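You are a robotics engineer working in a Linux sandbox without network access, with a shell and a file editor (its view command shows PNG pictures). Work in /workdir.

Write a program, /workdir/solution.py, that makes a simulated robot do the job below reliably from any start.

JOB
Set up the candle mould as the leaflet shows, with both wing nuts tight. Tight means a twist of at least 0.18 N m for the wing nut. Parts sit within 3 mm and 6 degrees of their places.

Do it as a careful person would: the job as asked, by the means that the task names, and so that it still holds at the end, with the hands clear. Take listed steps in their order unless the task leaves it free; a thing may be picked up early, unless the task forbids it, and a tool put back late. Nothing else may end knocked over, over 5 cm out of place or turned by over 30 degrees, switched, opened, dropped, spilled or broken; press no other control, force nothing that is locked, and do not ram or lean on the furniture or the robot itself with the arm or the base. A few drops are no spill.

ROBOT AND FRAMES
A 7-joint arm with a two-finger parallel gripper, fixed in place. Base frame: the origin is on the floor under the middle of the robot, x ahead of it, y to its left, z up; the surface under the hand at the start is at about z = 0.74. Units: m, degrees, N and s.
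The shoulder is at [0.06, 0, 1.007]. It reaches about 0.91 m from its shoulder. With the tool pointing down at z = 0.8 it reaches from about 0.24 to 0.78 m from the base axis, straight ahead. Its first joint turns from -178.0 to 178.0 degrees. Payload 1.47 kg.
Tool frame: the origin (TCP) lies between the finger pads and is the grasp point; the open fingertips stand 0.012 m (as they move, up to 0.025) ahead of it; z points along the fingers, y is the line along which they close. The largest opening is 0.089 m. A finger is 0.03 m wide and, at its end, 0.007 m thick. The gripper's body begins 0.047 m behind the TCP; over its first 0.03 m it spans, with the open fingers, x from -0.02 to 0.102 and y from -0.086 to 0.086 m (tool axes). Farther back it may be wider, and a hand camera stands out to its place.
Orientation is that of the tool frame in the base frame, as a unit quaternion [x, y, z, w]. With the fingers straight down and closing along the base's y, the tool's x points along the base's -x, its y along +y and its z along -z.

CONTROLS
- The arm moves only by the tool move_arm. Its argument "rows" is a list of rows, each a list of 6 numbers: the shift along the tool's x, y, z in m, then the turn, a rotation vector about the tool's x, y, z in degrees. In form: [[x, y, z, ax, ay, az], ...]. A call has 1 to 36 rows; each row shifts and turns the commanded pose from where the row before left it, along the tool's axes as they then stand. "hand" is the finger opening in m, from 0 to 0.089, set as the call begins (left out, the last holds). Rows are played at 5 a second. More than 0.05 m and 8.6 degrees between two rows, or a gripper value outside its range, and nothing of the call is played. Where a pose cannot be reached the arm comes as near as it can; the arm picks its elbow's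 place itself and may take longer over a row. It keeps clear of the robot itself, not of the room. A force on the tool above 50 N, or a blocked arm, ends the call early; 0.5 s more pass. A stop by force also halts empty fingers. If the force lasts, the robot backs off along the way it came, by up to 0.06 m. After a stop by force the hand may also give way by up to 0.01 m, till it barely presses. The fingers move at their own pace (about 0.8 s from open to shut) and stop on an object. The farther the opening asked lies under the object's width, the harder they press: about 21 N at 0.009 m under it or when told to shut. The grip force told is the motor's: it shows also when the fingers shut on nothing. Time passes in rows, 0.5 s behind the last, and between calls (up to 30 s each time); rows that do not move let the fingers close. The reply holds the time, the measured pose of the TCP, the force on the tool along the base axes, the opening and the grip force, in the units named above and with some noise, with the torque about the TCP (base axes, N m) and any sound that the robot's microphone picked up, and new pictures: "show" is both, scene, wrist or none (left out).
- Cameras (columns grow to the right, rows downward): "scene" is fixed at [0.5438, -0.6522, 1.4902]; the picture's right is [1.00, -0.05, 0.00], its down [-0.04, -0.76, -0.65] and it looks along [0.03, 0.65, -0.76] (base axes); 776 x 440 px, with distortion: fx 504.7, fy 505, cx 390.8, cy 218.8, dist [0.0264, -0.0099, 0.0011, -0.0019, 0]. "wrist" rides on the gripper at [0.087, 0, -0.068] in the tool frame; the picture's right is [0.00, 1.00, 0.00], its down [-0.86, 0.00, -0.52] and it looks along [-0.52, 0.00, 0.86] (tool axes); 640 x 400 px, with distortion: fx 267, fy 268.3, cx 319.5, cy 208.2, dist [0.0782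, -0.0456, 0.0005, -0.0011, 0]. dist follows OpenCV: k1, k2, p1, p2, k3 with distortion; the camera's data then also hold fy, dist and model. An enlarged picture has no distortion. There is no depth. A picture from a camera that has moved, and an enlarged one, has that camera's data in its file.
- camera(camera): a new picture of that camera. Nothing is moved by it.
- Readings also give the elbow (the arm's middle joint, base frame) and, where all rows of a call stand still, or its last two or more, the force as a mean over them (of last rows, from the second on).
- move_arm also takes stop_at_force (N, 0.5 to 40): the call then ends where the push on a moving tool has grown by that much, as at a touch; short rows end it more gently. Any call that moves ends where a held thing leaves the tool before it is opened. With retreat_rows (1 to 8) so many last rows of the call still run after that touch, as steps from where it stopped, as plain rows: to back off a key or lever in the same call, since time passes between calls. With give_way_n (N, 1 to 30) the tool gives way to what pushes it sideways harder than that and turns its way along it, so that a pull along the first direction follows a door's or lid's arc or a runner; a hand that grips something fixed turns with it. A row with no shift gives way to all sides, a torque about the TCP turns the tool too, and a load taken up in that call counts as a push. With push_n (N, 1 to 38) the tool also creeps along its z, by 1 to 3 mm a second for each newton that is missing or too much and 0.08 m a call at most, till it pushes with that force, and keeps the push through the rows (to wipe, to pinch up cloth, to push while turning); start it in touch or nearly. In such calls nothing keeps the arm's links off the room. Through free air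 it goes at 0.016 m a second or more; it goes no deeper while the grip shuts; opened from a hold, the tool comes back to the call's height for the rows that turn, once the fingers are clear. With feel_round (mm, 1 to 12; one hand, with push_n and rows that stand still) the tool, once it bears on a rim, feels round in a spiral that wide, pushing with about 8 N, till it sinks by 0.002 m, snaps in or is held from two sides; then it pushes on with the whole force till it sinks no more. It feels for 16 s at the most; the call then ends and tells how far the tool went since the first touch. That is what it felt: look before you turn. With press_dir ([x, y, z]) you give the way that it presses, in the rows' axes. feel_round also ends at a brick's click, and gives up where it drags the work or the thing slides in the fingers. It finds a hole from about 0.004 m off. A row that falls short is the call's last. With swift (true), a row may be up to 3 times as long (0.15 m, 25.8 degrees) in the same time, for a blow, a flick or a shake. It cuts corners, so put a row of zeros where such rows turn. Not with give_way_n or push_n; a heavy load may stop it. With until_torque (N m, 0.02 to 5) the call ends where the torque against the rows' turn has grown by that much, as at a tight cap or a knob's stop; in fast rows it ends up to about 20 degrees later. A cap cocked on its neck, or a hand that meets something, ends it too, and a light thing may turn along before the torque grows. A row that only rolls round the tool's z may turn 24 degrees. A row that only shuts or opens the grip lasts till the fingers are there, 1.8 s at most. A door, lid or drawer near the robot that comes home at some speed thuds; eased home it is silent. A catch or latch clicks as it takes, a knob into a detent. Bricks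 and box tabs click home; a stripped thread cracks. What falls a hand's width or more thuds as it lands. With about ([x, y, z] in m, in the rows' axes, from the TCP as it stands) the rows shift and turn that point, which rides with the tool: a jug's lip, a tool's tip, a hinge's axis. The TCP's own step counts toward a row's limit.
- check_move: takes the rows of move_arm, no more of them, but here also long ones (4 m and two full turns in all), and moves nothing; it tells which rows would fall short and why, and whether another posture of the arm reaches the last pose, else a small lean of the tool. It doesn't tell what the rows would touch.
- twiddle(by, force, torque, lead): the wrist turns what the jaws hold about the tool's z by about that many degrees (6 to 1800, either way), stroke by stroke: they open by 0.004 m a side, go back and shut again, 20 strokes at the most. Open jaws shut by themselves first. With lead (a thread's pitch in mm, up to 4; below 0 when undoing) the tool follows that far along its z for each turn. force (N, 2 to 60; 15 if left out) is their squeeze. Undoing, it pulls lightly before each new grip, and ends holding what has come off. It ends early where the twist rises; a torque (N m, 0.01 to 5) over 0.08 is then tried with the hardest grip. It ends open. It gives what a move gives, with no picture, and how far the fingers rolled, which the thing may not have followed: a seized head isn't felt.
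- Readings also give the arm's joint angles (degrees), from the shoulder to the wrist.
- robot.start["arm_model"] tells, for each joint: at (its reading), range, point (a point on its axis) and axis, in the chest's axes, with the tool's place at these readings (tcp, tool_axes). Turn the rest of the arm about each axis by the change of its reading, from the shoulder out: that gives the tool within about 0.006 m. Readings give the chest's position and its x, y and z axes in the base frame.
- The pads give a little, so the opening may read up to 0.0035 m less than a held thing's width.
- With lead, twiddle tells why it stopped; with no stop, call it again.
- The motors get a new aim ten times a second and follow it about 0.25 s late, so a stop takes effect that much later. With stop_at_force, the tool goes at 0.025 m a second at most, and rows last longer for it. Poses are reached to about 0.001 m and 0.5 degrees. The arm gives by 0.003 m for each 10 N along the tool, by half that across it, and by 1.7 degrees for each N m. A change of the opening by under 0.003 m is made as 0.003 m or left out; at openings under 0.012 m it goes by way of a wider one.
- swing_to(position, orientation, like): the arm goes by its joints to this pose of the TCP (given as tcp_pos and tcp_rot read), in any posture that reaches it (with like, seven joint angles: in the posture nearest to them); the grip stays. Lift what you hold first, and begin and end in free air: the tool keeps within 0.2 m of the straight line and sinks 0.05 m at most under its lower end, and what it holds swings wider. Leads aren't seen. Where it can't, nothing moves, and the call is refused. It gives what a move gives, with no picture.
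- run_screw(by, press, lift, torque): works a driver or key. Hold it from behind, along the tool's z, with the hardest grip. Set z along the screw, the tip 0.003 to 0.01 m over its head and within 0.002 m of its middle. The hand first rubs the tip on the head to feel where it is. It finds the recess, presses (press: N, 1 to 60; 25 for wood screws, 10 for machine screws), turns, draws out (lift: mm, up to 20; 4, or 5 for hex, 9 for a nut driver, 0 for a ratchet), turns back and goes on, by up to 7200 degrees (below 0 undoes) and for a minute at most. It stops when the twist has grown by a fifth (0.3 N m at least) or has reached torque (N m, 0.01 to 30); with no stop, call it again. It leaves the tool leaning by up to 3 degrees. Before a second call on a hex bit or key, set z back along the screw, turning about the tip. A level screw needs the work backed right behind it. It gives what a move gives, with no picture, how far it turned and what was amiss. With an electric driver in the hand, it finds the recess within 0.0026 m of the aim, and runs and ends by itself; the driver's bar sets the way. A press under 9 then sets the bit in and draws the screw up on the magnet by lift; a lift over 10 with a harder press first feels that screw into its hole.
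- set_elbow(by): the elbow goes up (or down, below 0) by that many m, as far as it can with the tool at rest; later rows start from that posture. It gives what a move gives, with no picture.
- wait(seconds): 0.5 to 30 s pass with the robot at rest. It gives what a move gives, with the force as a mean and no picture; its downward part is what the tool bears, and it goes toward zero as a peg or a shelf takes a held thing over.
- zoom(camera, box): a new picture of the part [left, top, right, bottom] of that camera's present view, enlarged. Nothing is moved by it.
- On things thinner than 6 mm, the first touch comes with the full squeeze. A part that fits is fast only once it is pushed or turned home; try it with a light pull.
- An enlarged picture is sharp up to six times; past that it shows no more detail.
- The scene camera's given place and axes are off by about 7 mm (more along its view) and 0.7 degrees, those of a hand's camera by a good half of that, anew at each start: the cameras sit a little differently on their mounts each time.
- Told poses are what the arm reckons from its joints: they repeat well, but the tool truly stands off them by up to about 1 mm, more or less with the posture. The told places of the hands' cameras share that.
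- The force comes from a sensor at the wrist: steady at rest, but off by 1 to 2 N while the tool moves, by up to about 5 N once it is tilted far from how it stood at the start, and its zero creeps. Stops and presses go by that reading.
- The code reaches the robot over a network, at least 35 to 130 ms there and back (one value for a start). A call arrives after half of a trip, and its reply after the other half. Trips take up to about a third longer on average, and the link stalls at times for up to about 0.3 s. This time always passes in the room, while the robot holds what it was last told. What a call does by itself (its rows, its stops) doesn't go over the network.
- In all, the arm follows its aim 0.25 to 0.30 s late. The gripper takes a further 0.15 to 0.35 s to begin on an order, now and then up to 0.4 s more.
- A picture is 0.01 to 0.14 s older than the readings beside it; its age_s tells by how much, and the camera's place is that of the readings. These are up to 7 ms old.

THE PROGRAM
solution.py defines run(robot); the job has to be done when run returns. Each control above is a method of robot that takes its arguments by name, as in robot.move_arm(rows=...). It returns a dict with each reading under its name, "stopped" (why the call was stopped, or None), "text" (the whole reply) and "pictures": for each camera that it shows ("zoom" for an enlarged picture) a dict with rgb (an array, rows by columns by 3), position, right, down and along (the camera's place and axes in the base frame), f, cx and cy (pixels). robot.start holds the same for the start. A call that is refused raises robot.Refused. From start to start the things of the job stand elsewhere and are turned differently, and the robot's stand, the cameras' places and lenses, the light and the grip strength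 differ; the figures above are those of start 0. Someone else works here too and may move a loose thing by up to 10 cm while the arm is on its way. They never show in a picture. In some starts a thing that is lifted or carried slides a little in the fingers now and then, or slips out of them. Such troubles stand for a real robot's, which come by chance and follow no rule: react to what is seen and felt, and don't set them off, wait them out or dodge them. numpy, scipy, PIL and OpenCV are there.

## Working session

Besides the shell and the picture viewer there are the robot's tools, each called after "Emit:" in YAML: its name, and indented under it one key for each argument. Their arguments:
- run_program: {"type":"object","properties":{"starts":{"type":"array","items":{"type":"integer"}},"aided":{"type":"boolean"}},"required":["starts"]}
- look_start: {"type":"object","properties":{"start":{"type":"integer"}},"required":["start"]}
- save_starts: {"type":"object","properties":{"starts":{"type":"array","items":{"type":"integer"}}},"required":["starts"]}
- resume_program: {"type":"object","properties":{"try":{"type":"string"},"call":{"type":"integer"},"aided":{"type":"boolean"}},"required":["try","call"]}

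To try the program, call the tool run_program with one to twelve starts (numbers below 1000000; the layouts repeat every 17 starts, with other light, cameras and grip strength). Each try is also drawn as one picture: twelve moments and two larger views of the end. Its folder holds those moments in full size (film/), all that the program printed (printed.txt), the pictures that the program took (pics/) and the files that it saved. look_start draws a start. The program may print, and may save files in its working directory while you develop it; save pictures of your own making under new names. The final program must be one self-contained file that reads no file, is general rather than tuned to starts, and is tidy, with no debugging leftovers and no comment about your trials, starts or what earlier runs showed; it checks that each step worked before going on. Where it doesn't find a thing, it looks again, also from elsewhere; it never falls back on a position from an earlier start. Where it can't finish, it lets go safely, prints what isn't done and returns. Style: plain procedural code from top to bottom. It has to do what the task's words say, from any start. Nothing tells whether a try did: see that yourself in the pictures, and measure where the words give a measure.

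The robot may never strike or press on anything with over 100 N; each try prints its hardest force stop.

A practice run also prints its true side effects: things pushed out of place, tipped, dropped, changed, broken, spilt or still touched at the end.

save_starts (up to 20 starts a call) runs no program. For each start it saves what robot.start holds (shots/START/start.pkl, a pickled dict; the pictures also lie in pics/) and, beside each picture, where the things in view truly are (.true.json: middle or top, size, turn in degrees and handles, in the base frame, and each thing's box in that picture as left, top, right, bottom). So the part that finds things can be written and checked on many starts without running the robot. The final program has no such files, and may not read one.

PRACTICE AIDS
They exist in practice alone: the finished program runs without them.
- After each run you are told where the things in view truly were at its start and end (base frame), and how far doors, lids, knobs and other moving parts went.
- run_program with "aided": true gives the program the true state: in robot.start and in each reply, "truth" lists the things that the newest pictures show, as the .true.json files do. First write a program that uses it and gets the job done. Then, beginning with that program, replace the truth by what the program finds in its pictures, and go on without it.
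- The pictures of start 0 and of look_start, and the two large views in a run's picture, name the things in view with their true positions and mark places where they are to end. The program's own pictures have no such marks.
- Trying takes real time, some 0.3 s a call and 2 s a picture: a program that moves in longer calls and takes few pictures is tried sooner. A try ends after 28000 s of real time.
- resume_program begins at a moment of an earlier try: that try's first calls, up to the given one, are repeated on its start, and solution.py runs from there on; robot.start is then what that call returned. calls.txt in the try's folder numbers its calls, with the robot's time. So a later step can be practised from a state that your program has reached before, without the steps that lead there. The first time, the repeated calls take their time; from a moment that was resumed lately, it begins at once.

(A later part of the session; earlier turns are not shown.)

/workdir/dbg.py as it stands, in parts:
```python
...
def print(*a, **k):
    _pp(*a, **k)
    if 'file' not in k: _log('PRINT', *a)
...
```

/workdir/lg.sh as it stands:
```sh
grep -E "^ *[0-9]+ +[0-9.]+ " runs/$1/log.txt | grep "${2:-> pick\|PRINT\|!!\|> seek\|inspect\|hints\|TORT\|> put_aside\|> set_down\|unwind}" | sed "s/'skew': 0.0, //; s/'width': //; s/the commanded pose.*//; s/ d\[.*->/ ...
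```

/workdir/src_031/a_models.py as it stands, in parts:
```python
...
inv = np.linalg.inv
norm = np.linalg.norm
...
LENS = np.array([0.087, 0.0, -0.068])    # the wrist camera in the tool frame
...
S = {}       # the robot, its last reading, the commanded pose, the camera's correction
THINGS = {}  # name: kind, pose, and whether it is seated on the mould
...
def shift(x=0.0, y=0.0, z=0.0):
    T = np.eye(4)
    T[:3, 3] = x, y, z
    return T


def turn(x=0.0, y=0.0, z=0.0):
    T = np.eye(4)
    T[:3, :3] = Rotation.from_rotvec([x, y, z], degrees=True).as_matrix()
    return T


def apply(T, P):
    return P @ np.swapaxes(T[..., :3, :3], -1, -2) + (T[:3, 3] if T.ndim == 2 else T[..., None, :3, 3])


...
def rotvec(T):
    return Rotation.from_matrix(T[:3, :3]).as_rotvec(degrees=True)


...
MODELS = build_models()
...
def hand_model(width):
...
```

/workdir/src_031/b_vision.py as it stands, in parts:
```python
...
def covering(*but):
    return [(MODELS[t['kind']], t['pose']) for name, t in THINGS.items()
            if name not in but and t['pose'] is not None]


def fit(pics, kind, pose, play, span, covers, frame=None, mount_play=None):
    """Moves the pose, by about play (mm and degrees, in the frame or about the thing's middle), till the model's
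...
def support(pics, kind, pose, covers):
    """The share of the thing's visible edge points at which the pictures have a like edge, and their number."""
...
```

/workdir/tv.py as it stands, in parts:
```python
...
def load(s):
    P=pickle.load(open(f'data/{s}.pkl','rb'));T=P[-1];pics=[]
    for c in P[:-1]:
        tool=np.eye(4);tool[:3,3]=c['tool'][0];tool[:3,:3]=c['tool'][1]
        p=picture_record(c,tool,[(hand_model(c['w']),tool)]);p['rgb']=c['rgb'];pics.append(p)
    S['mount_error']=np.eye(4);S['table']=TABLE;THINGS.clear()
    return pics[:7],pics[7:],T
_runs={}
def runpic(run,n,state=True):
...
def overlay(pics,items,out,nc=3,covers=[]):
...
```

```bash
cd /workdir && cat mont.py | head -30; ls runs/032_start175/ ; ls runs/032_start175/v | head -80 | tr '\n' ' '; cat dbg.py | head -150
```

```text
import sys,cv2,numpy as np
out=sys.argv[1];nc=int(sys.argv[2]);w=int(sys.argv[3]);fs=sys.argv[4:]
ims=[]
for f in fs:
    a=cv2.imread(f);h=int(round(w*0.625))
    s=min(w/a.shape[1],h/a.shape[0]);a=cv2.resize(a,None,fx=s,fy=s,interpolation=cv2.INTER_AREA if s<1 else cv2.INTER_CUBIC)
    b=np.zeros((h,w,3),np.uint8);b[:a.shape[0],:a.shape[1]]=a[:h,:w]
    cv2.putText(b,f.split('/')[-1][:-4],(4,14),0,0.45,(0,255,255),1);ims.append(b)
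while len(ims)%nc: ims.append(ims[0]*0)
cv2.imwrite(out,np.vstack([np.hstack(ims[i:i+nc]) for i in range(0,len(ims),nc)]))
calls.txt
film
film.png
log.txt
pics
pics.pkl
printed.txt
solution.py
v
000.jpg 001.jpg 002.jpg 003.jpg 004.jpg 005.jpg 006.jpg 007.jpg 008.jpg 009.jpg 010.jpg 011.jpg 012.jpg 013.jpg 014.jpg 015.jpg 016.jpg 017.jpg 018.jpg 019.jpg 020.jpg 021.jpg 022.jpg 023.jpg 024.jpg 025.jpg 026.jpg 027.jpg 028.jpg 029.jpg 030.jpg 031.jpg 032.jpg 033.jpg 034.jpg 035.jpg 036.jpg 037.jpg 038.jpg 039.jpg 040.jpg 041.jpg 042.jpg 043.jpg 044.jpg 045.jpg 046.jpg 047.jpg 048.jpg 049.jpg 050.jpg 051.jpg 052.jpg 053.jpg 054.jpg 055.jpg 056.jpg 057.jpg 058.jpg 059.jpg 060.jpg 061.jpg 062.jpg 063.jpg 064.jpg 065.jpg 066.jpg 067.jpg 068.jpg 069.jpg 070.jpg 071.jpg 072.jpg 073.jpg 074.jpg 075.jpg 076.jpg 077.jpg 078.jpg 079.jpg 

# ================= debugging wrapper (not part of the final program)
import pickle as _pk, time as _tm, traceback as _tb, os as _os
np.set_printoptions(suppress=True, precision=2, linewidth=200)
_TR = [None]; _L = open('log.txt', 'w'); _N = [0, 0]; _PICS = []; _depth = [0]
def _log(*a):
    print(f"{_N[1]:4d} {S.get('reply', {}).get('time', 0):6.1f}", '  ' * _depth[0], *a, file=_L, flush=True)
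def _fmt(a):
    if isinstance(a, np.ndarray) and a.shape == (4, 4): return f"T{(a[:3,3]*1e3).round(1)} tilt{tilt(a):.1f} yaw{np.degrees(np.arctan2(a[1,0],a[0,0])):.1f}"
    if isinstance(a, np.ndarray): return str((a * 1e3).round(1)) if a.size < 5 else 'arr'
    if isinstance(a, dict):
        return ('pic%d' % a['n']) if 'image' in a else str({k: (round(float(v), 3)) for k, v in a.items() if k in ('cost', 'total', 'width')}) + a.get('use', '') + ('>seat' if 'seat' in a else '')
    if isinstance(a, (list, tuple)): return '[' + ' '.join(_fmt(b) for b in a[:4]) + ']'
    if isinstance(a, (float, np.floating)): return f'{a:.4f}'
    return str(a)
def _wrap(name, after=None, enter=True):
    f = globals()[name]
    def g(*a, **k):
        if enter: _log('>', name, *map(_fmt, a))
        _depth[0] += enter
        try: r = f(*a, **k)
        finally: _depth[0] -= enter
        if after: _log('<', name, *([] if enter else map(_fmt, a)), '=', _fmt(r), after(r, *a))
        return r
    globals()[name] = g
def _state(*a):
    r = S['reply']
    return f"z{S['tool'][2,3]*1e3:.1f} err{((S['tool']-S['aim'])[:3,3]*1e3).round(1)} F{r['ft_force']} w{S['width']} g{r['grip_force']} J{[int(v) for v in r['joint angles']]}"
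_pr = picture_record
def picture_record(view, tool, riders):
    p = _pr(view, tool, riders); p['n'] = _N[0]; _N[0] += 1; p['draw'] = view['rgb'][:, :, ::-1].copy()
    _os.makedirs('v', exist_ok=True); cv2.imwrite(f"v/{p['n']:03d}.jpg", p['draw'])
    _PICS.append(dict(n=p['n'], view={k: (cv2.imencode('.png', v)[1] if k == 'rgb' else v) for k, v in view.items()}, tool=tool, width=S['width'], held=S['held'] and dict(S['held']), things={k: dict(t) for k, t in THINGS.items()}, mount=S['mount_error'], table=S['table'], truth=_TR[0], call=_N[1]))
    return p
def _draw(pic, kind, pose, col, covers=[]):
    for u in visible_edges(pic, MODELS[kind], pose, covers)[1]: pic['draw'][int(round(u[1])), int(round(u[0]))] = col
    cv2.imwrite(f"v/{pic['n']:03d}.jpg", pic['draw'], [cv2.IMWRITE_JPEG_QUALITY, 92])
_fit = fit; _last = [None]
def fit(pics, kind, pose, *a, **k):
    r = _fit(pics, kind, pose, *a, **k); _last[0] = (pics, kind, pose, *r); return r
def _showfit(*a):
    pics, kind, p0, p1, share = _last[0]
    _draw(pics[-1], kind, p1, (0, 255, 255) if share > SEEN else (0, 0, 255), [])
    return f"pic{pics[-1]['n']} share {share:.2f} d{((p1-p0)[:3,3]*1e3).round(1)} r{rotvec(p1@inv(p0)).round(1)} {_fmt(p1)}"
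def _truth(name):
    key = name.split()[-1]
    return ' TRUE ' + ' '.join(f"{(np.array(t['centre'])*1e3).round(0)}" for t in (_TR[0] or []) if key in t['name'] and 'centre' in t)
_rf = refresh
def refresh(name, pics, play, span):
    r = _rf(name, pics, play, span); _log('refresh', name, _showfit()); return r
_wrap('measure_load', lambda r, pic: _showfit() + (f" held {(S['held']['pose'][:3,3]*1e3).round(1)} vs plan {((S['held']['pose']-inv(S['held']['grip']['pose']))[:3,3]*1e3).round(1)} {rotvec(S['held']['pose']@S['held']['grip']['pose']).round(1)}"), False)
_wrap('inspect', lambda r, name, p: _showfit() + (' -> ' + _fmt(THINGS[name]['pose']) if r else '') + _truth(name), False); _wrap('see_nut', _showfit)
for _n in ('sink', 'set_hand', 'travel'): _wrap(_n, _state, False)
for _n in ('pick', 'run_down', 'tighten'): _wrap(_n, lambda *a: '')
_wrap('look_over', lambda r, name: _fmt(list(seat_error(name))) if THINGS[name]['pose'] is not None else '', False)
_wrap('centre_on_stud', _showfit, False)
_wrap('find_base', lambda *a: f"{_fmt(THINGS['base']['pose'])} mount {((apply(S['mount_error'],LENS)-LENS)*1e3).round(1)} {rotvec(S['mount_error'])}")
_pp = print
def print(*a, **k):
    _pp(*a, **k)
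    if 'file' not in k: _log('PRINT', *a)
_wrap('hints', lambda *a: '', False)
for _n in ('insert', 'set_down', 'seek', 'press', 'put_aside', 'recover', 'unwind'): _wrap(_n)
_run = run
def run(robot):
    class R:
        start = robot.start; Refused = robot.Refused
        def __getattr__(self, n):
            def call(**k):
                _N[1] += 1; r = getattr(robot, n)(**k)
                if r.get('truth'): _TR[0] = r['truth']
                extra = [l for l in r['text'].split('\n') if 'sound' in l or 'out of reach' in l or 'heard' in l or 'left the' in l]
                if n == 'set_elbow': _log('elbow', k, r['joint angles'], r['elbow'])
                if extra or (r.get('stopped') and 'stop_at_force' not in k): _log('!!', r.get('stopped'), extra)
                if k.get('until_torque') or (n == 'move_arm' and len(k['rows']) == 3 and abs(k['rows'][1][5]) < 1e-3 and abs(k['rows'][0][5]) > 0.3 and abs(k['rows'][0][2]) < 1e-4 and 'hand' not in k and abs(k['rows'][0][5]) < 5.5): _log('tq', r['torque'], r['ft_force'], r['gripper_width'], r['joint angles'][6])
                return r
            return call
    t = _tm.process_time()
    try: _run(R())
    except Exception: _tb.print_exc(); _log(_tb.format_exc())
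    print('calls', _N[1], 'pics', _N[0], 'cpu', int(_tm.process_time() - t), 'time', S['reply']['time'], [n for n, t in THINGS.items() if t['onto'] and not t['done']], [THINGS[n]['tight'] for n in NUTS])
    _pk.dump(_PICS, open('pics.pkl', 'wb'))
```

```bash
cd /workdir && python3 mont.py /tmp/m.png 3 600 runs/032_start175/v/{039,042,043,045,046,055,056,059,062}.jpg
```

```text
(no output)
```

View /tmp/m.png

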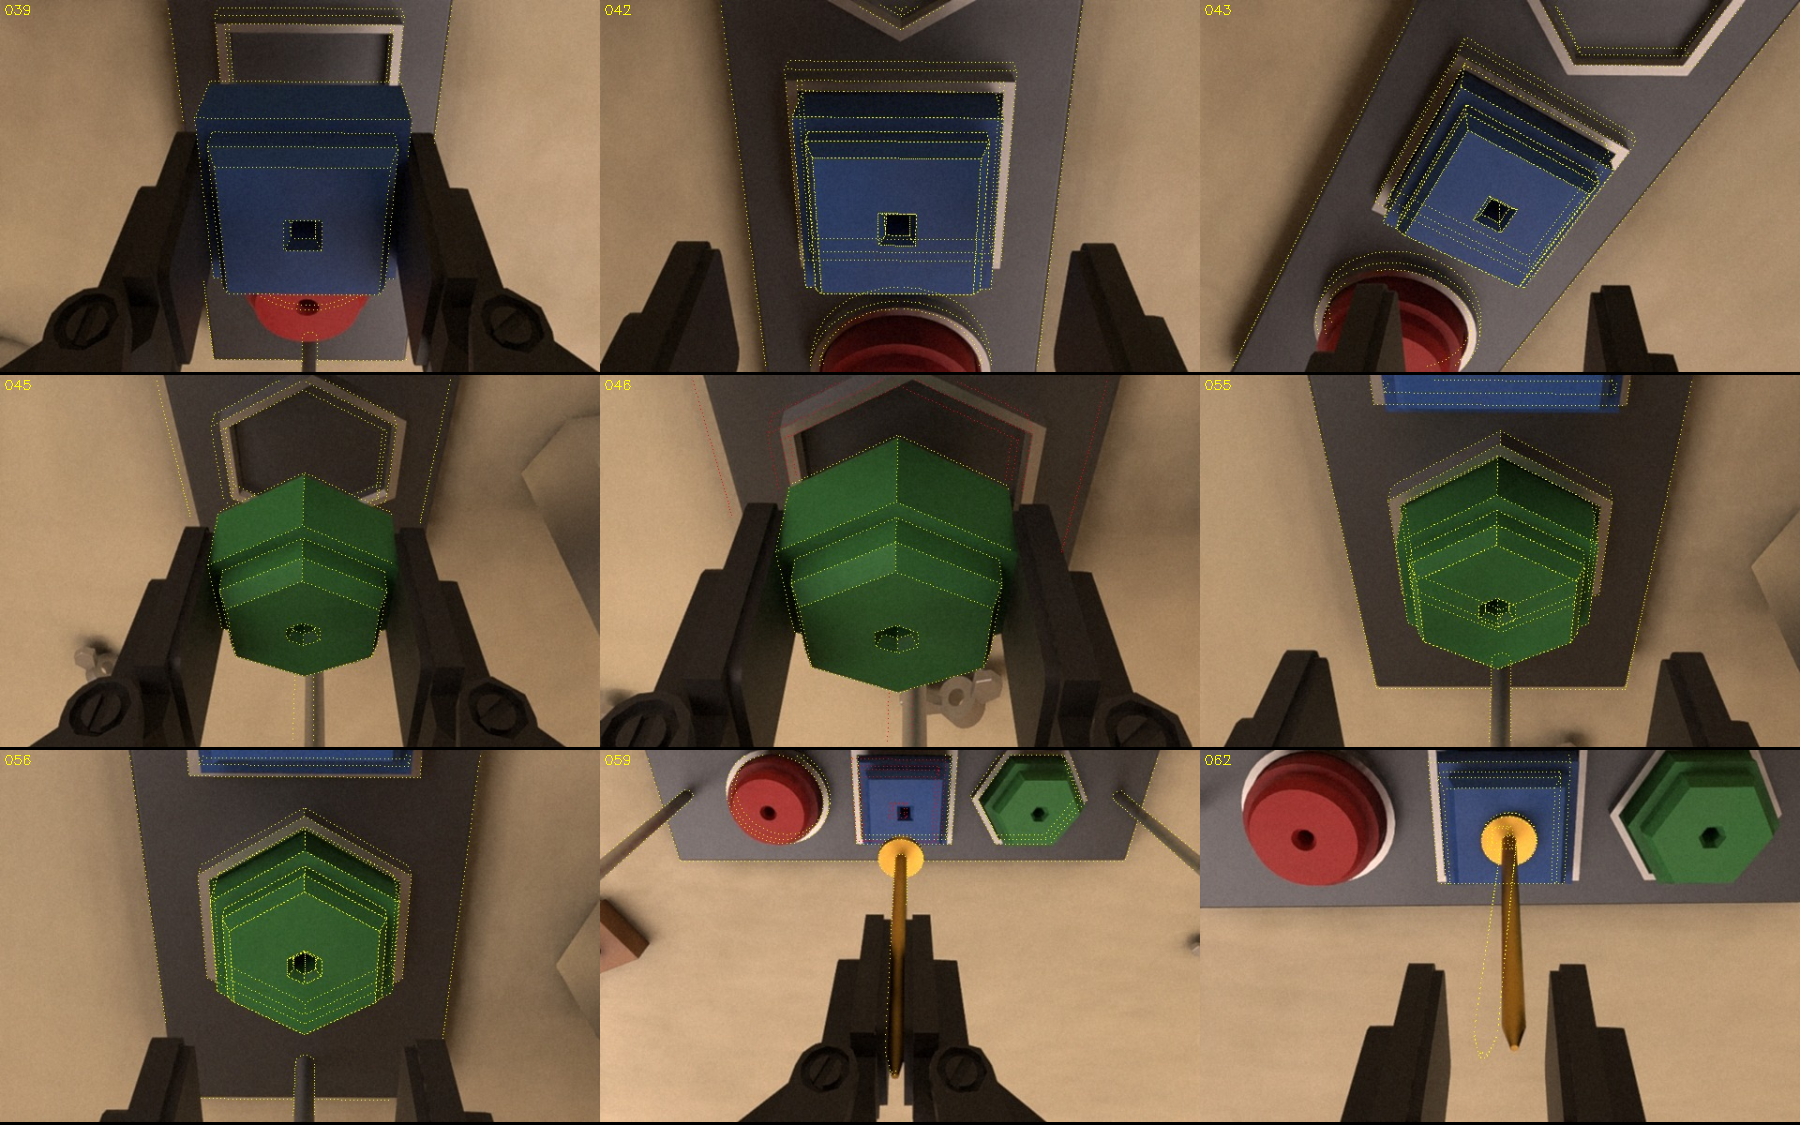

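```bash
cd /workdir && cat > st1.py <<'E'
import re,sys,glob,numpy as np
for d in sorted(sum((glob.glob(f'runs/{p}_start*') for p in sys.argv[1:]),[])):
    try: L=open(d+'/log.txt').read().split('\n')
    except: continue
    ys=[];b=[];sh=[];lo=[];mount=''
    for l in L:
        m=re.search(r'measure_load.*True.*vs plan \[\s*(\S+)\s+(\S+)\s+([^\s\]]+)',l)
        if m: ys.append(float(m[2]))
        m=re.search(r'refresh base .*share (\S+) d\[\s*(\S+)\s+(\S+)\s+([^\s\]]+)',l)
        if m: b.append([float(m[i]) for i in (2,3,4)]); sh.append(float(m[1]))
        m=re.search(r'look_over .* = True \[(\S+) (\S+) (\S+)\]',l)
        if m: lo.append([float(m[1])*1e3,float(m[2])*1e3,float(m[3])])
        m=re.search(r'find_base.*mount (.*)',l)
        if m: mount=m[1]
    if not b: continue
    b=np.array(b);lo=np.array(lo)
    print(d[5:],'heldy %.2f'%np.median(ys),'base |d| med %.2f max %.1f'%(np.median(np.linalg.norm(b[:,:2],axis=1)),np.linalg.norm(b[:,:2],axis=1).max()),'share med %.2f min %.2f'%(np.median(sh),min(sh)),'aside max %.1f lean max %.1f'%(lo[:,0].max(),lo[:,2].max()),mount)
E
python3 st1.py 027 028 029 031 032
```

```text
027_start138 heldy -0.10 base |d| med 0.17 max 1.0 share med 0.85 min 0.75 aside max 1.9 lean max 1.3 [-0.1 -2.7  0.3] [0.03 0.05 0.26]
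027_start139 heldy 0.00 base |d| med 0.22 max 0.6 share med 0.83 min 0.77 aside max 0.9 lean max 0.6 [-0.6 -3.3 -0.1] [ 0.01  0.22 -0.11]
027_start140 heldy 0.20 base |d| med 0.21 max 0.6 share med 0.82 min 0.66 aside max 0.8 lean max 0.6 [-4.6 -2.1  3.8] [-0.38  0.14  0.1 ]
027_start141 heldy 0.30 base |d| med 0.18 max 0.6 share med 0.83 min 0.56 aside max 1.0 lean max 0.8 [-0.2 -2.5  0. ] [ 0.21 -0.32  0.08]
027_start142 heldy 0.00 base |d| med 0.22 max 0.7 share med 0.79 min 0.37 aside max 1.0 lean max 0.6 [ 0.  -0.2 -3.3] [-0.03  0.28 -0.01]
027_start143 heldy 0.20 base |d| med 0.22 max 0.9 share med 0.85 min 0.64 aside max 0.9 lean max 0.7 [  5.3  -5.3 -10.8] [0.13 0.28 0.06]
027_start144 heldy 0.20 base |d| med 0.22 max 1.0 share med 0.85 min 0.54 aside max 1.0 lean max 0.7 [-0.1 -0.1  1.5] [-0.04  0.3  -0.46]
027_start145 heldy 0.10 base |d| med 0.14 max 0.5 share med 0.87 min 0.19 aside max 1.0 lean max 1.2 [-4.6  1.4  9.3] [-0.07 -0.42 -0.35]
028_start146 heldy -0.10 base |d| med 0.20 max 0.7 share med 0.81 min 0.66 aside max 1.0 lean max 0.8 [  0.6  -0.6 -10.1] [ 0.01  0.31 -0.01]
028_start147 heldy 0.20 base |d| med 0.22 max 0.7 share med 0.83 min 0.47 aside max 1.0 lean max 1.0 [-3.4  6.   5.3] [-0.01 -0.21  0.59]
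028_start148 heldy -0.20 base |d| med 0.20 max 0.4 share med 0.86 min 0.79 aside max 0.7 lean max 0.9 [ 0.6 -2.4 -2.5] [-0.01 -0.1  -0.08]
028_start149 heldy 0.20 base |d| med 0.22 max 0.8 share med 0.79 min 0.52 aside max 0.9 lean max 0.9 [-1.4  4.7  2.3] [-0.02 -0.11 -0.24]
028_start150 heldy 0.50 base |d| med 0.22 max 1.1 share med 0.83 min 0.76 aside max 1.1 lean max 0.7 [-0. -1. -0.] [0.08 0.01 0.08]
028_start151 heldy 0.50 base |d| med 0.20 max 0.5 share med 0.89 min 0.83 aside max 0.8 lean max 0.6 [2.8 4.3 0.1] [ 0.41 -0.19 -0.25]
028_start152 heldy 1.35 base |d| med 0.20 max 0.3 share med 0.91 min 0.87 aside max 0.6 lean max 0.6 [-1.8 -2.4  4. ] [0.13 0.02 0.26]
028_start153 heldy 0.00 base |d| med 0.17 max 0.5 share med 0.79 min 0.68 aside max 1.4 lean max 1.0 [ 3.9  2.1 -0.3] [ 0.34 -0.44 -0.23]
029_start154 heldy 0.00 base |d| med 0.22 max 0.6 share med 0.77 min 0.57 aside max 1.4 lean max 0.9 [-1.3  0.8  1.5] [-0.23 -0.24 -0.31]
029_start155 heldy -0.30 base |d| med 0.18 max 0.4 share med 0.89 min 0.83 aside max 0.7 lean max 0.7 [-3.1  0.  -2.3] [ 0.17  0.29 -0.29]
029_start156 heldy 0.10 base |d| med 0.21 max 0.7 share med 0.85 min 0.82 aside max 1.1 lean max 0.9 [-3.2  0.7  4.6] [ 0.31  0.14 -0.28]
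029_start157 heldy 0.40 base |d| med 0.22 max 0.5 share med 0.82 min 0.61 aside max 0.9 lean max 0.7 [ 1.5 -0.9  3.7] [ 0.23 -0.26 -0.27]
029_start158 heldy -0.10 base |d| med 0.29 max 0.4 share med 0.83 min 0.79 aside max 1.4 lean max 0.5 [ 0.8 -2.  -0.4] [0.04 0.09 0.23]
029_start159 heldy -0.30 base |d| med 0.20 max 0.5 share med 0.82 min 0.57 aside max 4.5 lean max 2.6 [-1.4 -2.6  2.9] [-0.27  0.24  0.16]
029_start160 heldy 0.60 base |d| med 0.22 max 1.1 share med 0.82 min 0.79 aside max 0.7 lean max 0.8 [-1.3  0.3 -1.5] [ 0.33 -0.06 -0.28]
029_start161 heldy 0.10 base |d| med 0.10 max 0.6 share med 0.80 min 0.74 aside max 1.1 lean max 0.8 [-3.4 -0.9  1. ] [-0.35 -0.07 -0.05]
031_start162 heldy -0.30 base |d| med 0.35 max 1.1 share med 0.74 min 0.13 aside max 1.3 lean max 1.4 [-0.1 -0.5  0.9] [-0.08 -0.23 -0.41]
031_start163 heldy 0.10 base |d| med 0.22 max 0.7 share med 0.72 min 0.57 aside max 1.5 lean max 0.7 [ 1.2  0.9 -4.4] [-0.13 -0.19  0.66]
031_start164 heldy 0.00 base |d| med 0.29 max 1.1 share med 0.82 min 0.63 aside max 0.9 lean max 0.7 [ 0.2 -2.4 -0.5] [0.21 0.01 0.24]
031_start165 heldy 0.40 base |d| med 0.22 max 0.7 share med 0.79 min 0.62 aside max 1.2 lean max 0.5 [-2.3  3.4  0.2] [ 0.01 -0.14  0.35]
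031_start166 heldy 0.00 base |d| med 0.30 max 1.4 share med 0.76 min 0.60 aside max 1.2 lean max 0.8 [ 0.9  2.2 -0.6] [-0.34 -0.16  0.08]
031_start167 heldy 0.65 base |d| med 0.32 max 1.6 share med 0.75 min 0.37 aside max 1.0 lean max 0.6 [-5.5  4.3  4.4] [0.4  0.15 0.07]
031_start168 heldy 0.10 base |d| med 0.25 max 0.6 share med 0.72 min 0.41 aside max 0.8 lean max 0.7 [ 4.6  0.3 -2.6] [-0.09  0.01 -0.07]
031_start169 heldy 0.20 base |d| med 0.20 max 0.8 share med 0.79 min 0.20 aside max 1.6 lean max 1.8 [-3.1  1.8  4.6] [ 0.13 -0.6  -0.01]
032_start170 heldy -0.20 base |d| med 0.20 max 1.0 share med 0.82 min 0.73 aside max 1.1 lean max 0.7 [-0.1  0.6  4.8] [-0.12  0.04  0.29]
032_start171 heldy 0.05 base |d| med 0.22 max 0.6 share med 0.81 min 0.73 aside max 1.0 lean max 0.9 [-3.5 -1.8 -0.1] [-0.05 -0.07  0.36]
032_start172 heldy -0.05 base |d| med 0.14 max 0.7 share med 0.78 min 0.66 aside max 1.1 lean max 1.4 [-2.3  0.4 -1.2] [-0.23 -0.08 -0.02]
032_start173 heldy 0.20 base |d| med 0.22 max 0.5 share med 0.89 min 0.79 aside max 1.1 lean max 0.5 [ 2.9  0.3 -2.5] [-0.14  0.39  0.27]
032_start174 heldy 0.05 base |d| med 0.22 max 0.7 share med 0.85 min 0.20 aside max 1.0 lean max 1.1 [-1.8  2.1  2.6] [-0.09 -0.01 -0.3 ]
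032_start175 heldy 1.00 base |d| med 0.51 max 2.4 share med 0.67 min 0.37 aside max 3.9 lean max 3.2 [-0.6  3.8 -2.9] [ 0.23  0.26 -0.1 ]
032_start176 heldy 0.00 base |d| med 0.22 max 0.7 share med 0.84 min 0.67 aside max 2.6 lean max 2.1 [-8.1 -0.3  4.5] [ 0.07 -0.14  0.14]
032_start177 heldy 0.10 base |d| med 0.14 max 0.5 share med 0.82 min 0.71 aside max 1.3 lean max 1.4 [ 2.7 -0.3 -1.8] [-0.35  0.01  0.16]
```

```bash
cd /workdir && cat tv.py && cat > t8.py <<'E'
import sys; from tv import *
run=sys.argv[1]
import pickle
P=pickle.load(open(f'runs/{run}/pics.pkl','rb'))
print([ (p['n'],p['call']) for p in P[:14]])
E
python3 t8.py 032_start175; python3 mont.py /tmp/m.png 3 600 runs/032_start175/v/{001,003,004,008,009,010,011,012}.jpg
```

```text
import pickle,sys,time
exec(''.join(open(f'src/{n}.py').read() for n in 'a_models b_vision c_motion d_plan e_seek f_task'.split()))
np.set_printoptions(suppress=True,precision=3,linewidth=200)
def load(s):
    P=pickle.load(open(f'data/{s}.pkl','rb'));T=P[-1];pics=[]
    for c in P[:-1]:
        tool=np.eye(4);tool[:3,3]=c['tool'][0];tool[:3,:3]=c['tool'][1]
        p=picture_record(c,tool,[(hand_model(c['w']),tool)]);p['rgb']=c['rgb'];pics.append(p)
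    S['mount_error']=np.eye(4);S['table']=TABLE;THINGS.clear()
    return pics[:7],pics[7:],T
_runs={}
def runpic(run,n,state=True):
    if run not in _runs: _runs[run]=pickle.load(open(f'runs/{run}/pics.pkl','rb'))
    c=_runs[run][n];v=dict(c['view']);v['rgb']=cv2.imdecode(v['rgb'],1)
    if state:
        list_things()
        for k,t in c['things'].items(): THINGS[k].update(t)
        S.update(mount_error=c['mount'],table=c['table'],held=c['held'],width=c['width'],tool=c['tool'],aim=c['tool'])
    r=[(hand_model(c['width']),c['tool'])]
    if c['held']: r.append((MODELS[c['things'][c['held']['name']]['kind']],c['tool']@c['held']['pose']))
    p=picture_record(v,c['tool'],r);p['rgb']=v['rgb'];p['truth']=c.get('truth');return p
def overlay(pics,items,out,nc=3,covers=[]):
    ims=[]
    for p in pics:
        a=p['rgb'][:,:,::-1].copy()
        for kind,pose in items:
            for u in visible_edges(p,MODELS[kind],pose,covers)[1]: a[int(round(u[1])),int(round(u[0]))]=(0,255,255)
        ims.append(a)
    while len(ims)%nc: ims.append(ims[0]*0)
    cv2.imwrite(out,np.vstack([np.hstack(ims[i:i+nc]) for i in range(0,len(ims),nc)]))
def yaw(T): return np.degrees(np.arctan2(T[1,0],T[0,0]))
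def fmt(a): return f"T{(a[:3,3]*1e3).round(1)} tilt{tilt(a):.1f} yaw{yaw(a):.1f}"
[(0, 0), (1, 3), (2, 5), (3, 7), (4, 9), (5, 11), (6, 13), (7, 15), (8, 17), (9, 19), (10, 21), (11, 23), (12, 25), (13, 27)]
```

```bash
cd /workdir && cat > t8.py <<'E'
import sys; from tv import *
run=sys.argv[1]
pics=[runpic(run,n) for n in range(1,13)]
runpic(run,13)
base=THINGS['base']['pose']; M0=S['mount_error'].copy()
def show(t,pose,share): print(t,'share %.3f'%share,fmt(pose),'mount',((apply(S['mount_error'],LENS)-LENS)*1e3).round(2),rotvec(S['mount_error']).round(3),'at TCP',(apply(inv(S['mount_error']),np.array([0,0,.02]))*1e3-[0,0,20]).round(2))
show('as run',base,support(pics,'base',base,[])[0])
for i in range(3):
    base,share=fit(pics,'base',base,(10,10,3,.05,.05,10),0.002,[],mount_play=(5,5,5,.6,.6,.6)); show('again',base,share)
for i,p in enumerate(pics):
    q,s=fit([p],'base',base,(3,3,.01,.01,.01,1),0.003,[])
    print(i+1,'n',support([p],'base',base,[]),((q-base)[:3,3]*1e3).round(2),rotvec(q@inv(base)).round(2),round(s,2))
overlay(pics[7:],[('base',base)],'/tmp/m.png')
E
python3 t8.py 032_start175
```

```text
as run share 0.760 T[602.6 -48.6 740.1] tilt0.1 yaw-89.8 mount [-0.57  3.75 -2.87] [ 0.233  0.263 -0.098] at TCP [ 0.16 -3.53  2.49]
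again share 0.759 T[602.6 -48.6 740.1] tilt0.1 yaw-89.8 mount [-0.24  3.78 -2.78] [ 0.237  0.201 -0.092] at TCP [-0.07 -3.55  2.49]
again share 0.760 T[602.6 -48.6 740.1] tilt0.1 yaw-89.8 mount [-0.15  3.74 -2.75] [ 0.23   0.184 -0.096] at TCP [-0.14 -3.52  2.48]
again share 0.758 T[602.6 -48.6 740.1] tilt0.2 yaw-89.8 mount [-0.04  3.71 -2.7 ] [ 0.224  0.164 -0.095] at TCP [-0.21 -3.5   2.46]
1 n (np.float64(0.8219922043652821), 490) [ 0.01 -0.29 -0.  ] [ 0.    0.   -0.03] 0.83
2 n (np.float64(0.674286182985111), 385) [ 0.22  0.01 -0.  ] [-0.    0.   -0.22] 0.71
3 n (np.float64(0.687065098269213), 271) [0.04 1.08 0.  ] [ 0.   -0.   -0.06] 0.76
4 n (np.float64(0.746238823927436), 252) [-0.48  0.77  0.  ] [0.   0.   0.01] 0.77
5 n (np.float64(0.7314024515135016), 369) [-0.38 -0.56 -0.  ] [ 0.   -0.    0.18] 0.75
6 n (np.float64(0.630276319525023), 159) [ 0.75 -0.94 -0.  ] [ 0.   -0.    0.15] 0.7
7 n (np.float64(0.5940134516003011), 309) [ 0.42 -1.17 -0.  ] [-0.    0.   -0.07] 0.62
8 n (np.float64(0.818835241559931), 726) [0.16 0.12 0.  ] [ 0.    0.   -0.15] 0.82
9 n (np.float64(0.6696405161780722), 1018) [-0.07  0.32 -0.  ] [0.   0.   0.06] 0.72
10 n (np.float64(0.7865199748478722), 1020) [-0.2  -0.15  0.  ] [0. 0. 0.] 0.82
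11 n (np.float64(0.8835492359200379), 742) [ 0.19 -0.37  0.  ] [-0.    0.   -0.06] 0.9
12 n (np.float64(0.7074983250124474), 992) [-0.08  0.09 -0.  ] [-0.    0.   -0.02] 0.71
```

View /tmp/m.png

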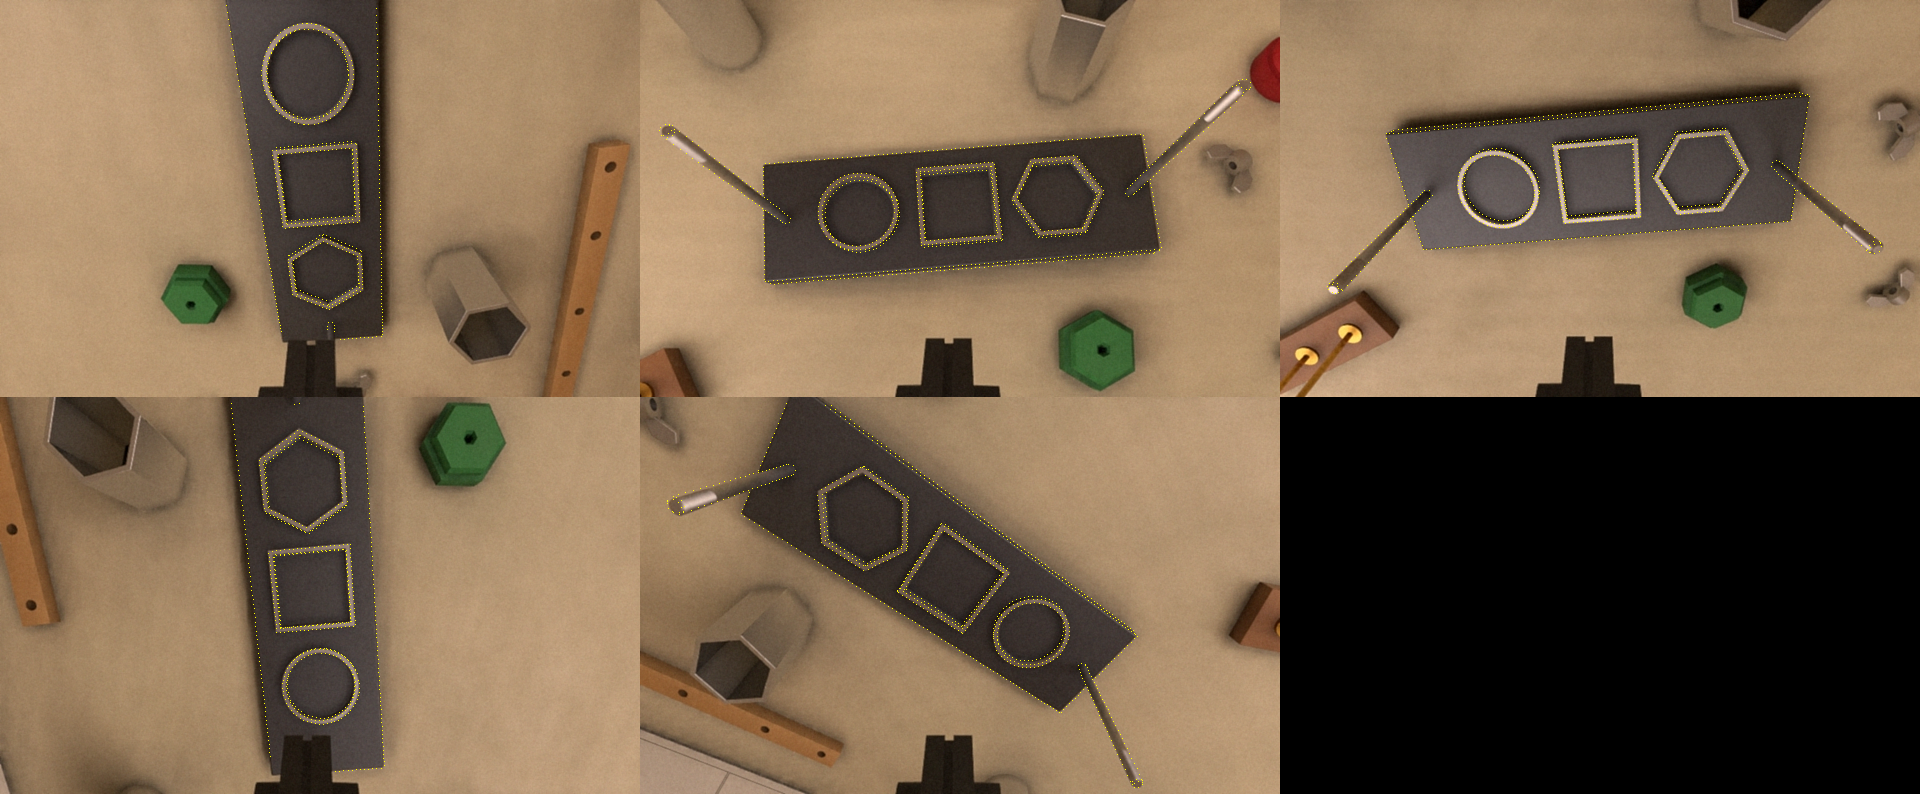

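```bash
cd /workdir && cat > t9.py <<'E'
import sys,re; from tv import *
import tv
for run in sys.argv[1:]:
    L=open(f'runs/{run}/log.txt').read()
    pics=[runpic(run,n) for n in range(8,13)]
    runpic(run,13); M0=S['mount_error'].copy()
    MODELS['hand']=hand_model(0.0)
    dys=[]
    for p in pics:
        q,s=fit([dict(p,riders=[])],'hand',p['tool'],(2,2,2,.01,.01,.01),0.002,[],p['tool'])
        dys.append([*(inv(p['tool'])@q)[:3,3]*1e3,s])
    dys=np.array(dys); dy=np.median(dys[:,1])/1e3
    ns=sorted({int(n) for n in re.findall(r'refresh base pic(\d+)',L)})[:16]
    out=[]
    for mode in range(3):
        pos=[]
        for n in ns:
            p=runpic(run,n)
            if THINGS['base']['pose'] is None: continue
            S['mount_error']=[M0,shift(y=-dy)@M0,shift(z=0.25)@turn(x=-np.degrees(dy/0.23))@shift(z=-0.25)@M0][mode]
            q,s=fit([p],'base',THINGS['base']['pose'],(3,3,.4,.05,.05,.3),0.004,covering('base'))
            if s>0.6: pos.append(q[:3,3]*1e3)
        pos=np.array(pos); out.append('%d %.2f'%(len(pos),np.sqrt(pos[:,:2].var(0).sum())))
    print(run,'finger',np.median(dys,0).round(2),'sd',dys[:,1].std().round(2),'wobble',out,flush=True)
    tv._runs.clear()
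E
export OMP_NUM_THREADS=1 OPENBLAS_NUM_THREADS=1; (python3 t9.py 032_start175 031_start167 031_start166 029_start160 028_start151 > /tmp/a.txt 2>&1 &  python3 t9.py 028_start150 031_start162 031_start165 029_start155 031_start163 > /tmp/b.txt 2>&1; wait); cat /tmp/a.txt /tmp/b.txt
```

```text
032_start175 finger [-0.64  0.05  0.27  0.31] sd 0.23 wobble ['15 1.30', '15 1.27', '15 1.28']
031_start167 finger [-1.22 -0.43 -0.93  0.5 ] sd 0.16 wobble ['16 0.75', '16 1.15', '16 1.01']
031_start166 finger [-0.72 -0.96 -1.12  0.51] sd 0.77 wobble ['16 0.47', '16 1.16', '16 0.92']
029_start160 finger [-0.95 -0.68 -1.02  0.49] sd 0.11 wobble ['12 0.48', '12 0.87', '12 0.77']
028_start151 finger [-1.16 -0.82 -0.06  0.54] sd 0.11 wobble ['13 0.21', '13 0.36', '13 0.34']
028_start150 finger [-0.58 -0.55 -1.46  0.5 ] sd 0.16 wobble ['16 0.72', '16 1.11', '16 0.95']
031_start162 finger [-0.05  0.78 -0.52  0.5 ] sd 0.08 wobble ['16 0.44', '16 0.96', '16 0.72']
031_start165 finger [-0.84 -0.66 -1.14  0.51] sd 0.14 wobble ['16 0.35', '16 0.38', '16 0.47']
029_start155 finger [-1.71  0.92 -0.26  0.46] sd 0.79 wobble ['12 0.25', '12 1.02', '12 0.82']
031_start163 finger [-1.09 -1.09 -0.82  0.47] sd 0.16 wobble ['16 0.31', '16 1.24', '16 0.91']
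```

```bash
cd /workdir && grep -E "^ *(19[6-9]|2[01][0-9]) +[0-9.]+ " runs/032_start175/log.txt | grep -v "travel" | cut -c1-200; python3 mont.py /tmp/m.png 3 600 runs/032_start175/v/{070,071,072,073,079,080}.jpg; sh lg.sh 032_start173 | tail -12
```

```text
 196  469.2    < sink 0.0200 4 0.0030 = True z804.0 err[0.  0.4 0. ] F[-0.5, 0.0, 0.8] w0.0 g17.5 J[-13, 28, 1, 107, -1, 44, 61]
 200  473.9  refresh base pic69 share 0.75 d[0.5 0.8 0.3] r[-0.  -0.  -0.1] T[602.8 -47.6 740.1] tilt0.2 yaw-89.9
 200  473.9  refresh six-sided seal pic69 share 0.71 d[ 0.6 -0.  -2. ] r[ 0.7 -0.5  0.1] T[ 603.4 -116.   755.7] tilt0.1 yaw-89.8
 200  473.9  refresh six-sided seal pic69 share 0.71 d[ 0.  0. -0.] r[ 0. -0. -0.] T[ 603.4 -116.   755.7] tilt0.1 yaw-89.8
 200  473.9  < look_over six-sided seal = True [0.0007 0.0006 0.2497]
 200  473.9  > pick square seal {'width': 0.042, 'cost': 7.897, 'total': 8.233}spare
 203  479.9    refresh square seal pic70 share 0.57 d[ 2.  -1.1 -0. ] r[ 0.   0.  -0.9] T[604.3 -49.6 757.8] tilt1.4 yaw-0.7
 203  479.9    refresh square seal pic70 share 0.57 d[-0.  0. -0.] r[0. 0. 0.] T[604.3 -49.6 757.8] tilt1.4 yaw-0.7
 205  482.8    < sink 0.0300 6 0.0050 [341.  -26.4 939.7] = False z794.9 err[ 0.3  0.2 -0.3] F[0.4, 0.8, 0.4] w0.0569 g0.0 J[-12, 51, 11, 68, -8, 81, 4]
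 206  482.8    !! stopped in row 2: the held thing left the tool; the commanded pose is now the measured one ['stopped in row 2: the held thing left the tool; the commanded pose is now the measured on
 207  486.2    < set_hand 0.0000 = None z798.8 err[0.1 0.  0. ] F[0.0, 0.0, 1.2] w0.0 g16.9 J[-11, 51, 11, 68, -8, 81, 4]
 208  488.0    < set_hand 0.0570 = None z798.9 err[0.1 0.3 0.1] F[0.0, 1.0, 0.3] w0.0569 g0.0 J[-11, 51, 11, 68, -7, 81, 4]
 209  489.4  < pick = False 
 209  489.4  > pick square seal {'width': 0.046, 'cost': 9.331, 'total': 10.118}move
 212  494.9    refresh square seal pic71 share 0.67 d[ 0.2  1.3 -0. ] r[ 0.1 -0.   1. ] T[604.5 -48.3 757.8] tilt1.4 yaw0.3
 212  494.9    refresh square seal pic71 share 0.67 d[ 0.  0. -0.] r[ 0. -0.  0.] T[604.5 -48.3 757.7] tilt1.4 yaw0.3
 214  498.0    < sink 0.0300 6 0.0050 [   0.    0. 1000.] = False z784.8 err[ 0.2  0.1 -0.8] F[-0.3, 0.4, -0.3] w0.0616 g0.2 J[-41, 37, 32, 104, 0, 48, -104]
 215  499.4    < set_hand 0.0340 = None z784.6 err[-0.3  0.3 -1. ] F[-1.0, 0.6, -0.1] w0.054 g21.9 J[-41, 37, 32, 104, 0, 49, -104]
 216  500.8    < set_hand 0.0620 = None z784.8 err[ 0.1  0.1 -0.8] F[0.1, 0.5, -0.1] w0.0616 g0.0 J[-41, 37, 32, 103, 0, 49, -104]
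 217  502.2  < pick = False 
 217  502.2  > recover square seal
 217  502.2    > seek square seal
 201  386.8      < inspect round pin [542.9 -87.9 735.8] = False pic69 share 0.05 d[-0.1  0.9 -3. ] r[1.4 0.1 4.9] T[575.1 -33.3 734. ] tilt81.4 yaw-6.9 TRUE [ 606. -118.
 207  406.4      < inspect round pin [695.9 109.5 740.2] = False pic72 share 0.11 d[-3.2 10.9  4.2] r[-1.  -5.7 11.9] T[719.1  90.4 781.2] tilt117.7 yaw-87.4 TRUE [ 606. 
 215  427.9      < inspect round pin [661.9  83.5 740.2] = False pic75 share 0.15 d[-1.5 -4.  -3.7] r[ 0.8 -1.5  2.7] T[644.3  85.1 724.9] tilt32.6 yaw13.0 TRUE [ 606. -1
 231  453.2      < hints [pic76 pic77 pic78 pic79] round pin arr = [[484.  602.  740.2] [696.  606.  740.2] [840.  598.  740.2]] 
 241  474.2      < inspect round pin [484.  602.  740.2] = False pic86 share 0.21 d[ 3.8 -1.6 -6.8] r[-2.3 -3.9 -3.9] T[440.7 604.  721.8] tilt27.8 yaw78.3 TRUE [ 606. -1
 251  495.7      < inspect round pin [696.  606.  740.2] = False pic90 share 0.15 d[-0.5  5.5 -7.5] r[2.8 2.5 1.4] T[714.1 592.2 740.4] tilt76.2 yaw-140.2 TRUE [ 606. -11
 259  509.2      < inspect round pin [840.  598.  740.2] = False pic94 share 0.37 d[ 0.8 -0.4 -6.6] r[-0.4  0.4  2.5] T[798.6 589.2 781.3] tilt88.4 yaw89.6 TRUE [ 606. -1
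 268  533.5      < hints [pic95 pic96 pic97 pic98] round pin arr = [[542.2  -6.5 742.4] [537.6 106.1 737. ] [659.9  83.5 740.2] [561.9  83.5 740.2]] 
 278  560.4      < inspect round pin [542.2  -6.5 742.4] = True pic102 share 0.60 -> T[542.4 -37.  740.5] tilt88.9 yaw-179.0 TRUE [ 606. -118.  821.] [605. -50. 821.] [60
 283  579.2  PRINT giving up: the round pin lies where the hand cannot take it
 284  583.0  PRINT not in place: round pin, round tube, square tube, six-sided tube, bridge, first nut, second nut - not tight: first nut, second nut
 284  583.0  PRINT calls 284 pics 105 cpu 102 time 583.0 ['round pin', 'round tube', 'square tube', 'six-sided tube', 'bridge', 'first nut', 'second nut'] [0, 0]
```

View /tmp/m.png

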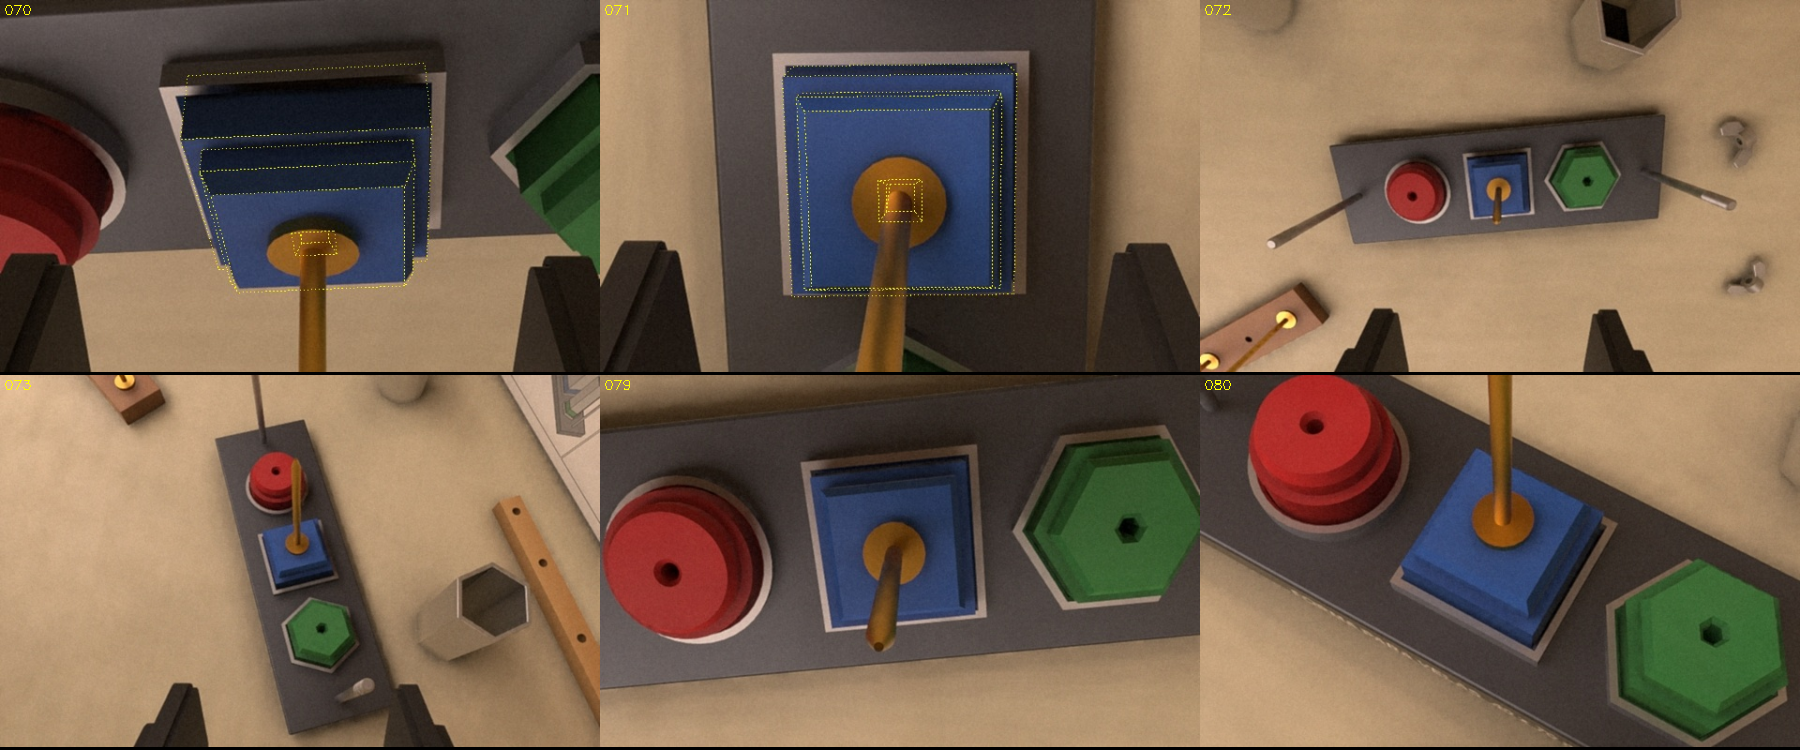

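```bash
cd /workdir && sh lg.sh 032_start173 "" 260 | grep -v "travel\|refresh\|measure" | sed -n '/^ *16[0-9] /,$p' | head -32; python3 mont.py /tmp/m.png 3 600 runs/032_start173/v/{062,063,064,065,100,102}.jpg
```

```text
 165  300.8  > pick round pin {0.005, 'cost': 0.0, 'total': 0.03}final>seat
 174  314.0    !! None ['heard: thud']
 174  315.5    TORTURE round pin 9 16 T[611.5  27.7 985. ] tilt179.6 yaw-58.2
 175  316.9  PRINT trying again: the round pin slipped out of the fingers
 175  316.9    > seek round pin
 184  336.5      < hints [pic58 pic59 pic60 pic61] round pin arr = [[652.6 -67.4 736.6] [542.9 -87.9 735.8] [695.9 109.5 740.2] [661.9  83.5 740.2]] 
 192  360.1      < inspect round pin [652.6 -67.4 736.6] = False pic65 share 0.19 d[-0.4  0.6 -1.3] r[ 6.1 -3.9 -3.8] T[644.   -7.2 786.6] tilt117.7 yaw2.2 TRUE [ 606. -118.  821.] [605. -50. 821.] [601.  20. 782.] [677. 187. 748.]
 201  386.8      < inspect round pin [542.9 -87.9 735.8] = False pic69 share 0.05 d[-0.1  0.9 -3. ] r[1.4 0.1 4.9] T[575.1 -33.3 734. ] tilt81.4 yaw-6.9 TRUE [ 606. -118.  821.] [605. -50. 821.] [601.  20. 782.] [677. 187. 748.]
 207  406.4      < inspect round pin [695.9 109.5 740.2] = False pic72 share 0.11 d[-3.2 10.9  4.2] r[-1.  -5.7 11.9] T[719.1  90.4 781.2] tilt117.7 yaw-87.4 TRUE [ 606. -118.  821.] [605. -50. 821.] [601.  20. 782.] [677. 187. 748.]
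 215  427.9      < inspect round pin [661.9  83.5 740.2] = False pic75 share 0.15 d[-1.5 -4.  -3.7] r[ 0.8 -1.5  2.7] T[644.3  85.1 724.9] tilt32.6 yaw13.0 TRUE [ 606. -118.  821.] [605. -50. 821.] [601.  20. 782.] [677. 187. 748.]
 231  453.2      < hints [pic76 pic77 pic78 pic79] round pin arr = [[484.  602.  740.2] [696.  606.  740.2] [840.  598.  740.2]] 
 241  474.2      < inspect round pin [484.  602.  740.2] = False pic86 share 0.21 d[ 3.8 -1.6 -6.8] r[-2.3 -3.9 -3.9] T[440.7 604.  721.8] tilt27.8 yaw78.3 TRUE [ 606. -118.  821.] [605. -50. 821.] [601.  20. 782.]
 251  495.7      < inspect round pin [696.  606.  740.2] = False pic90 share 0.15 d[-0.5  5.5 -7.5] r[2.8 2.5 1.4] T[714.1 592.2 740.4] tilt76.2 yaw-140.2 TRUE [ 606. -118.  821.] [605. -50. 821.] [601.  20. 782.] [677. 187. 748.]
 259  509.2      < inspect round pin [840.  598.  740.2] = False pic94 share 0.37 d[ 0.8 -0.4 -6.6] r[-0.4  0.4  2.5] T[798.6 589.2 781.3] tilt88.4 yaw89.6 TRUE [ 606. -118.  821.] [605. -50. 821.] [601.  20. 782.] [677. 187. 748.]
 268  533.5      < hints [pic95 pic96 pic97 pic98] round pin arr = [[542.2  -6.5 742.4] [537.6 106.1 737. ] [659.9  83.5 740.2] [561.9  83.5 740.2]] 
 278  560.4      < inspect round pin [542.2  -6.5 742.4] = True pic102 share 0.60 -> T[542.4 -37.  740.5] tilt88.9 yaw-179.0 TRUE [ 606. -118.  821.] [605. -50. 821.] [601.  20. 782.] [677. 187. 748.]
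 283  579.2  PRINT giving up: the round pin lies where the hand cannot take it
 284  583.0  PRINT not in place: round pin, round tube, square tube, six-sided tube, bridge, first nut, second nut - not tight: first nut, second nut
 284  583.0  PRINT calls 284 pics 105 cpu 102 time 583.0 ['round pin', 'round tube', 'square tube', 'six-sided tube', 'bridge', 'first nut', 'second nut'] [0, 0]
```

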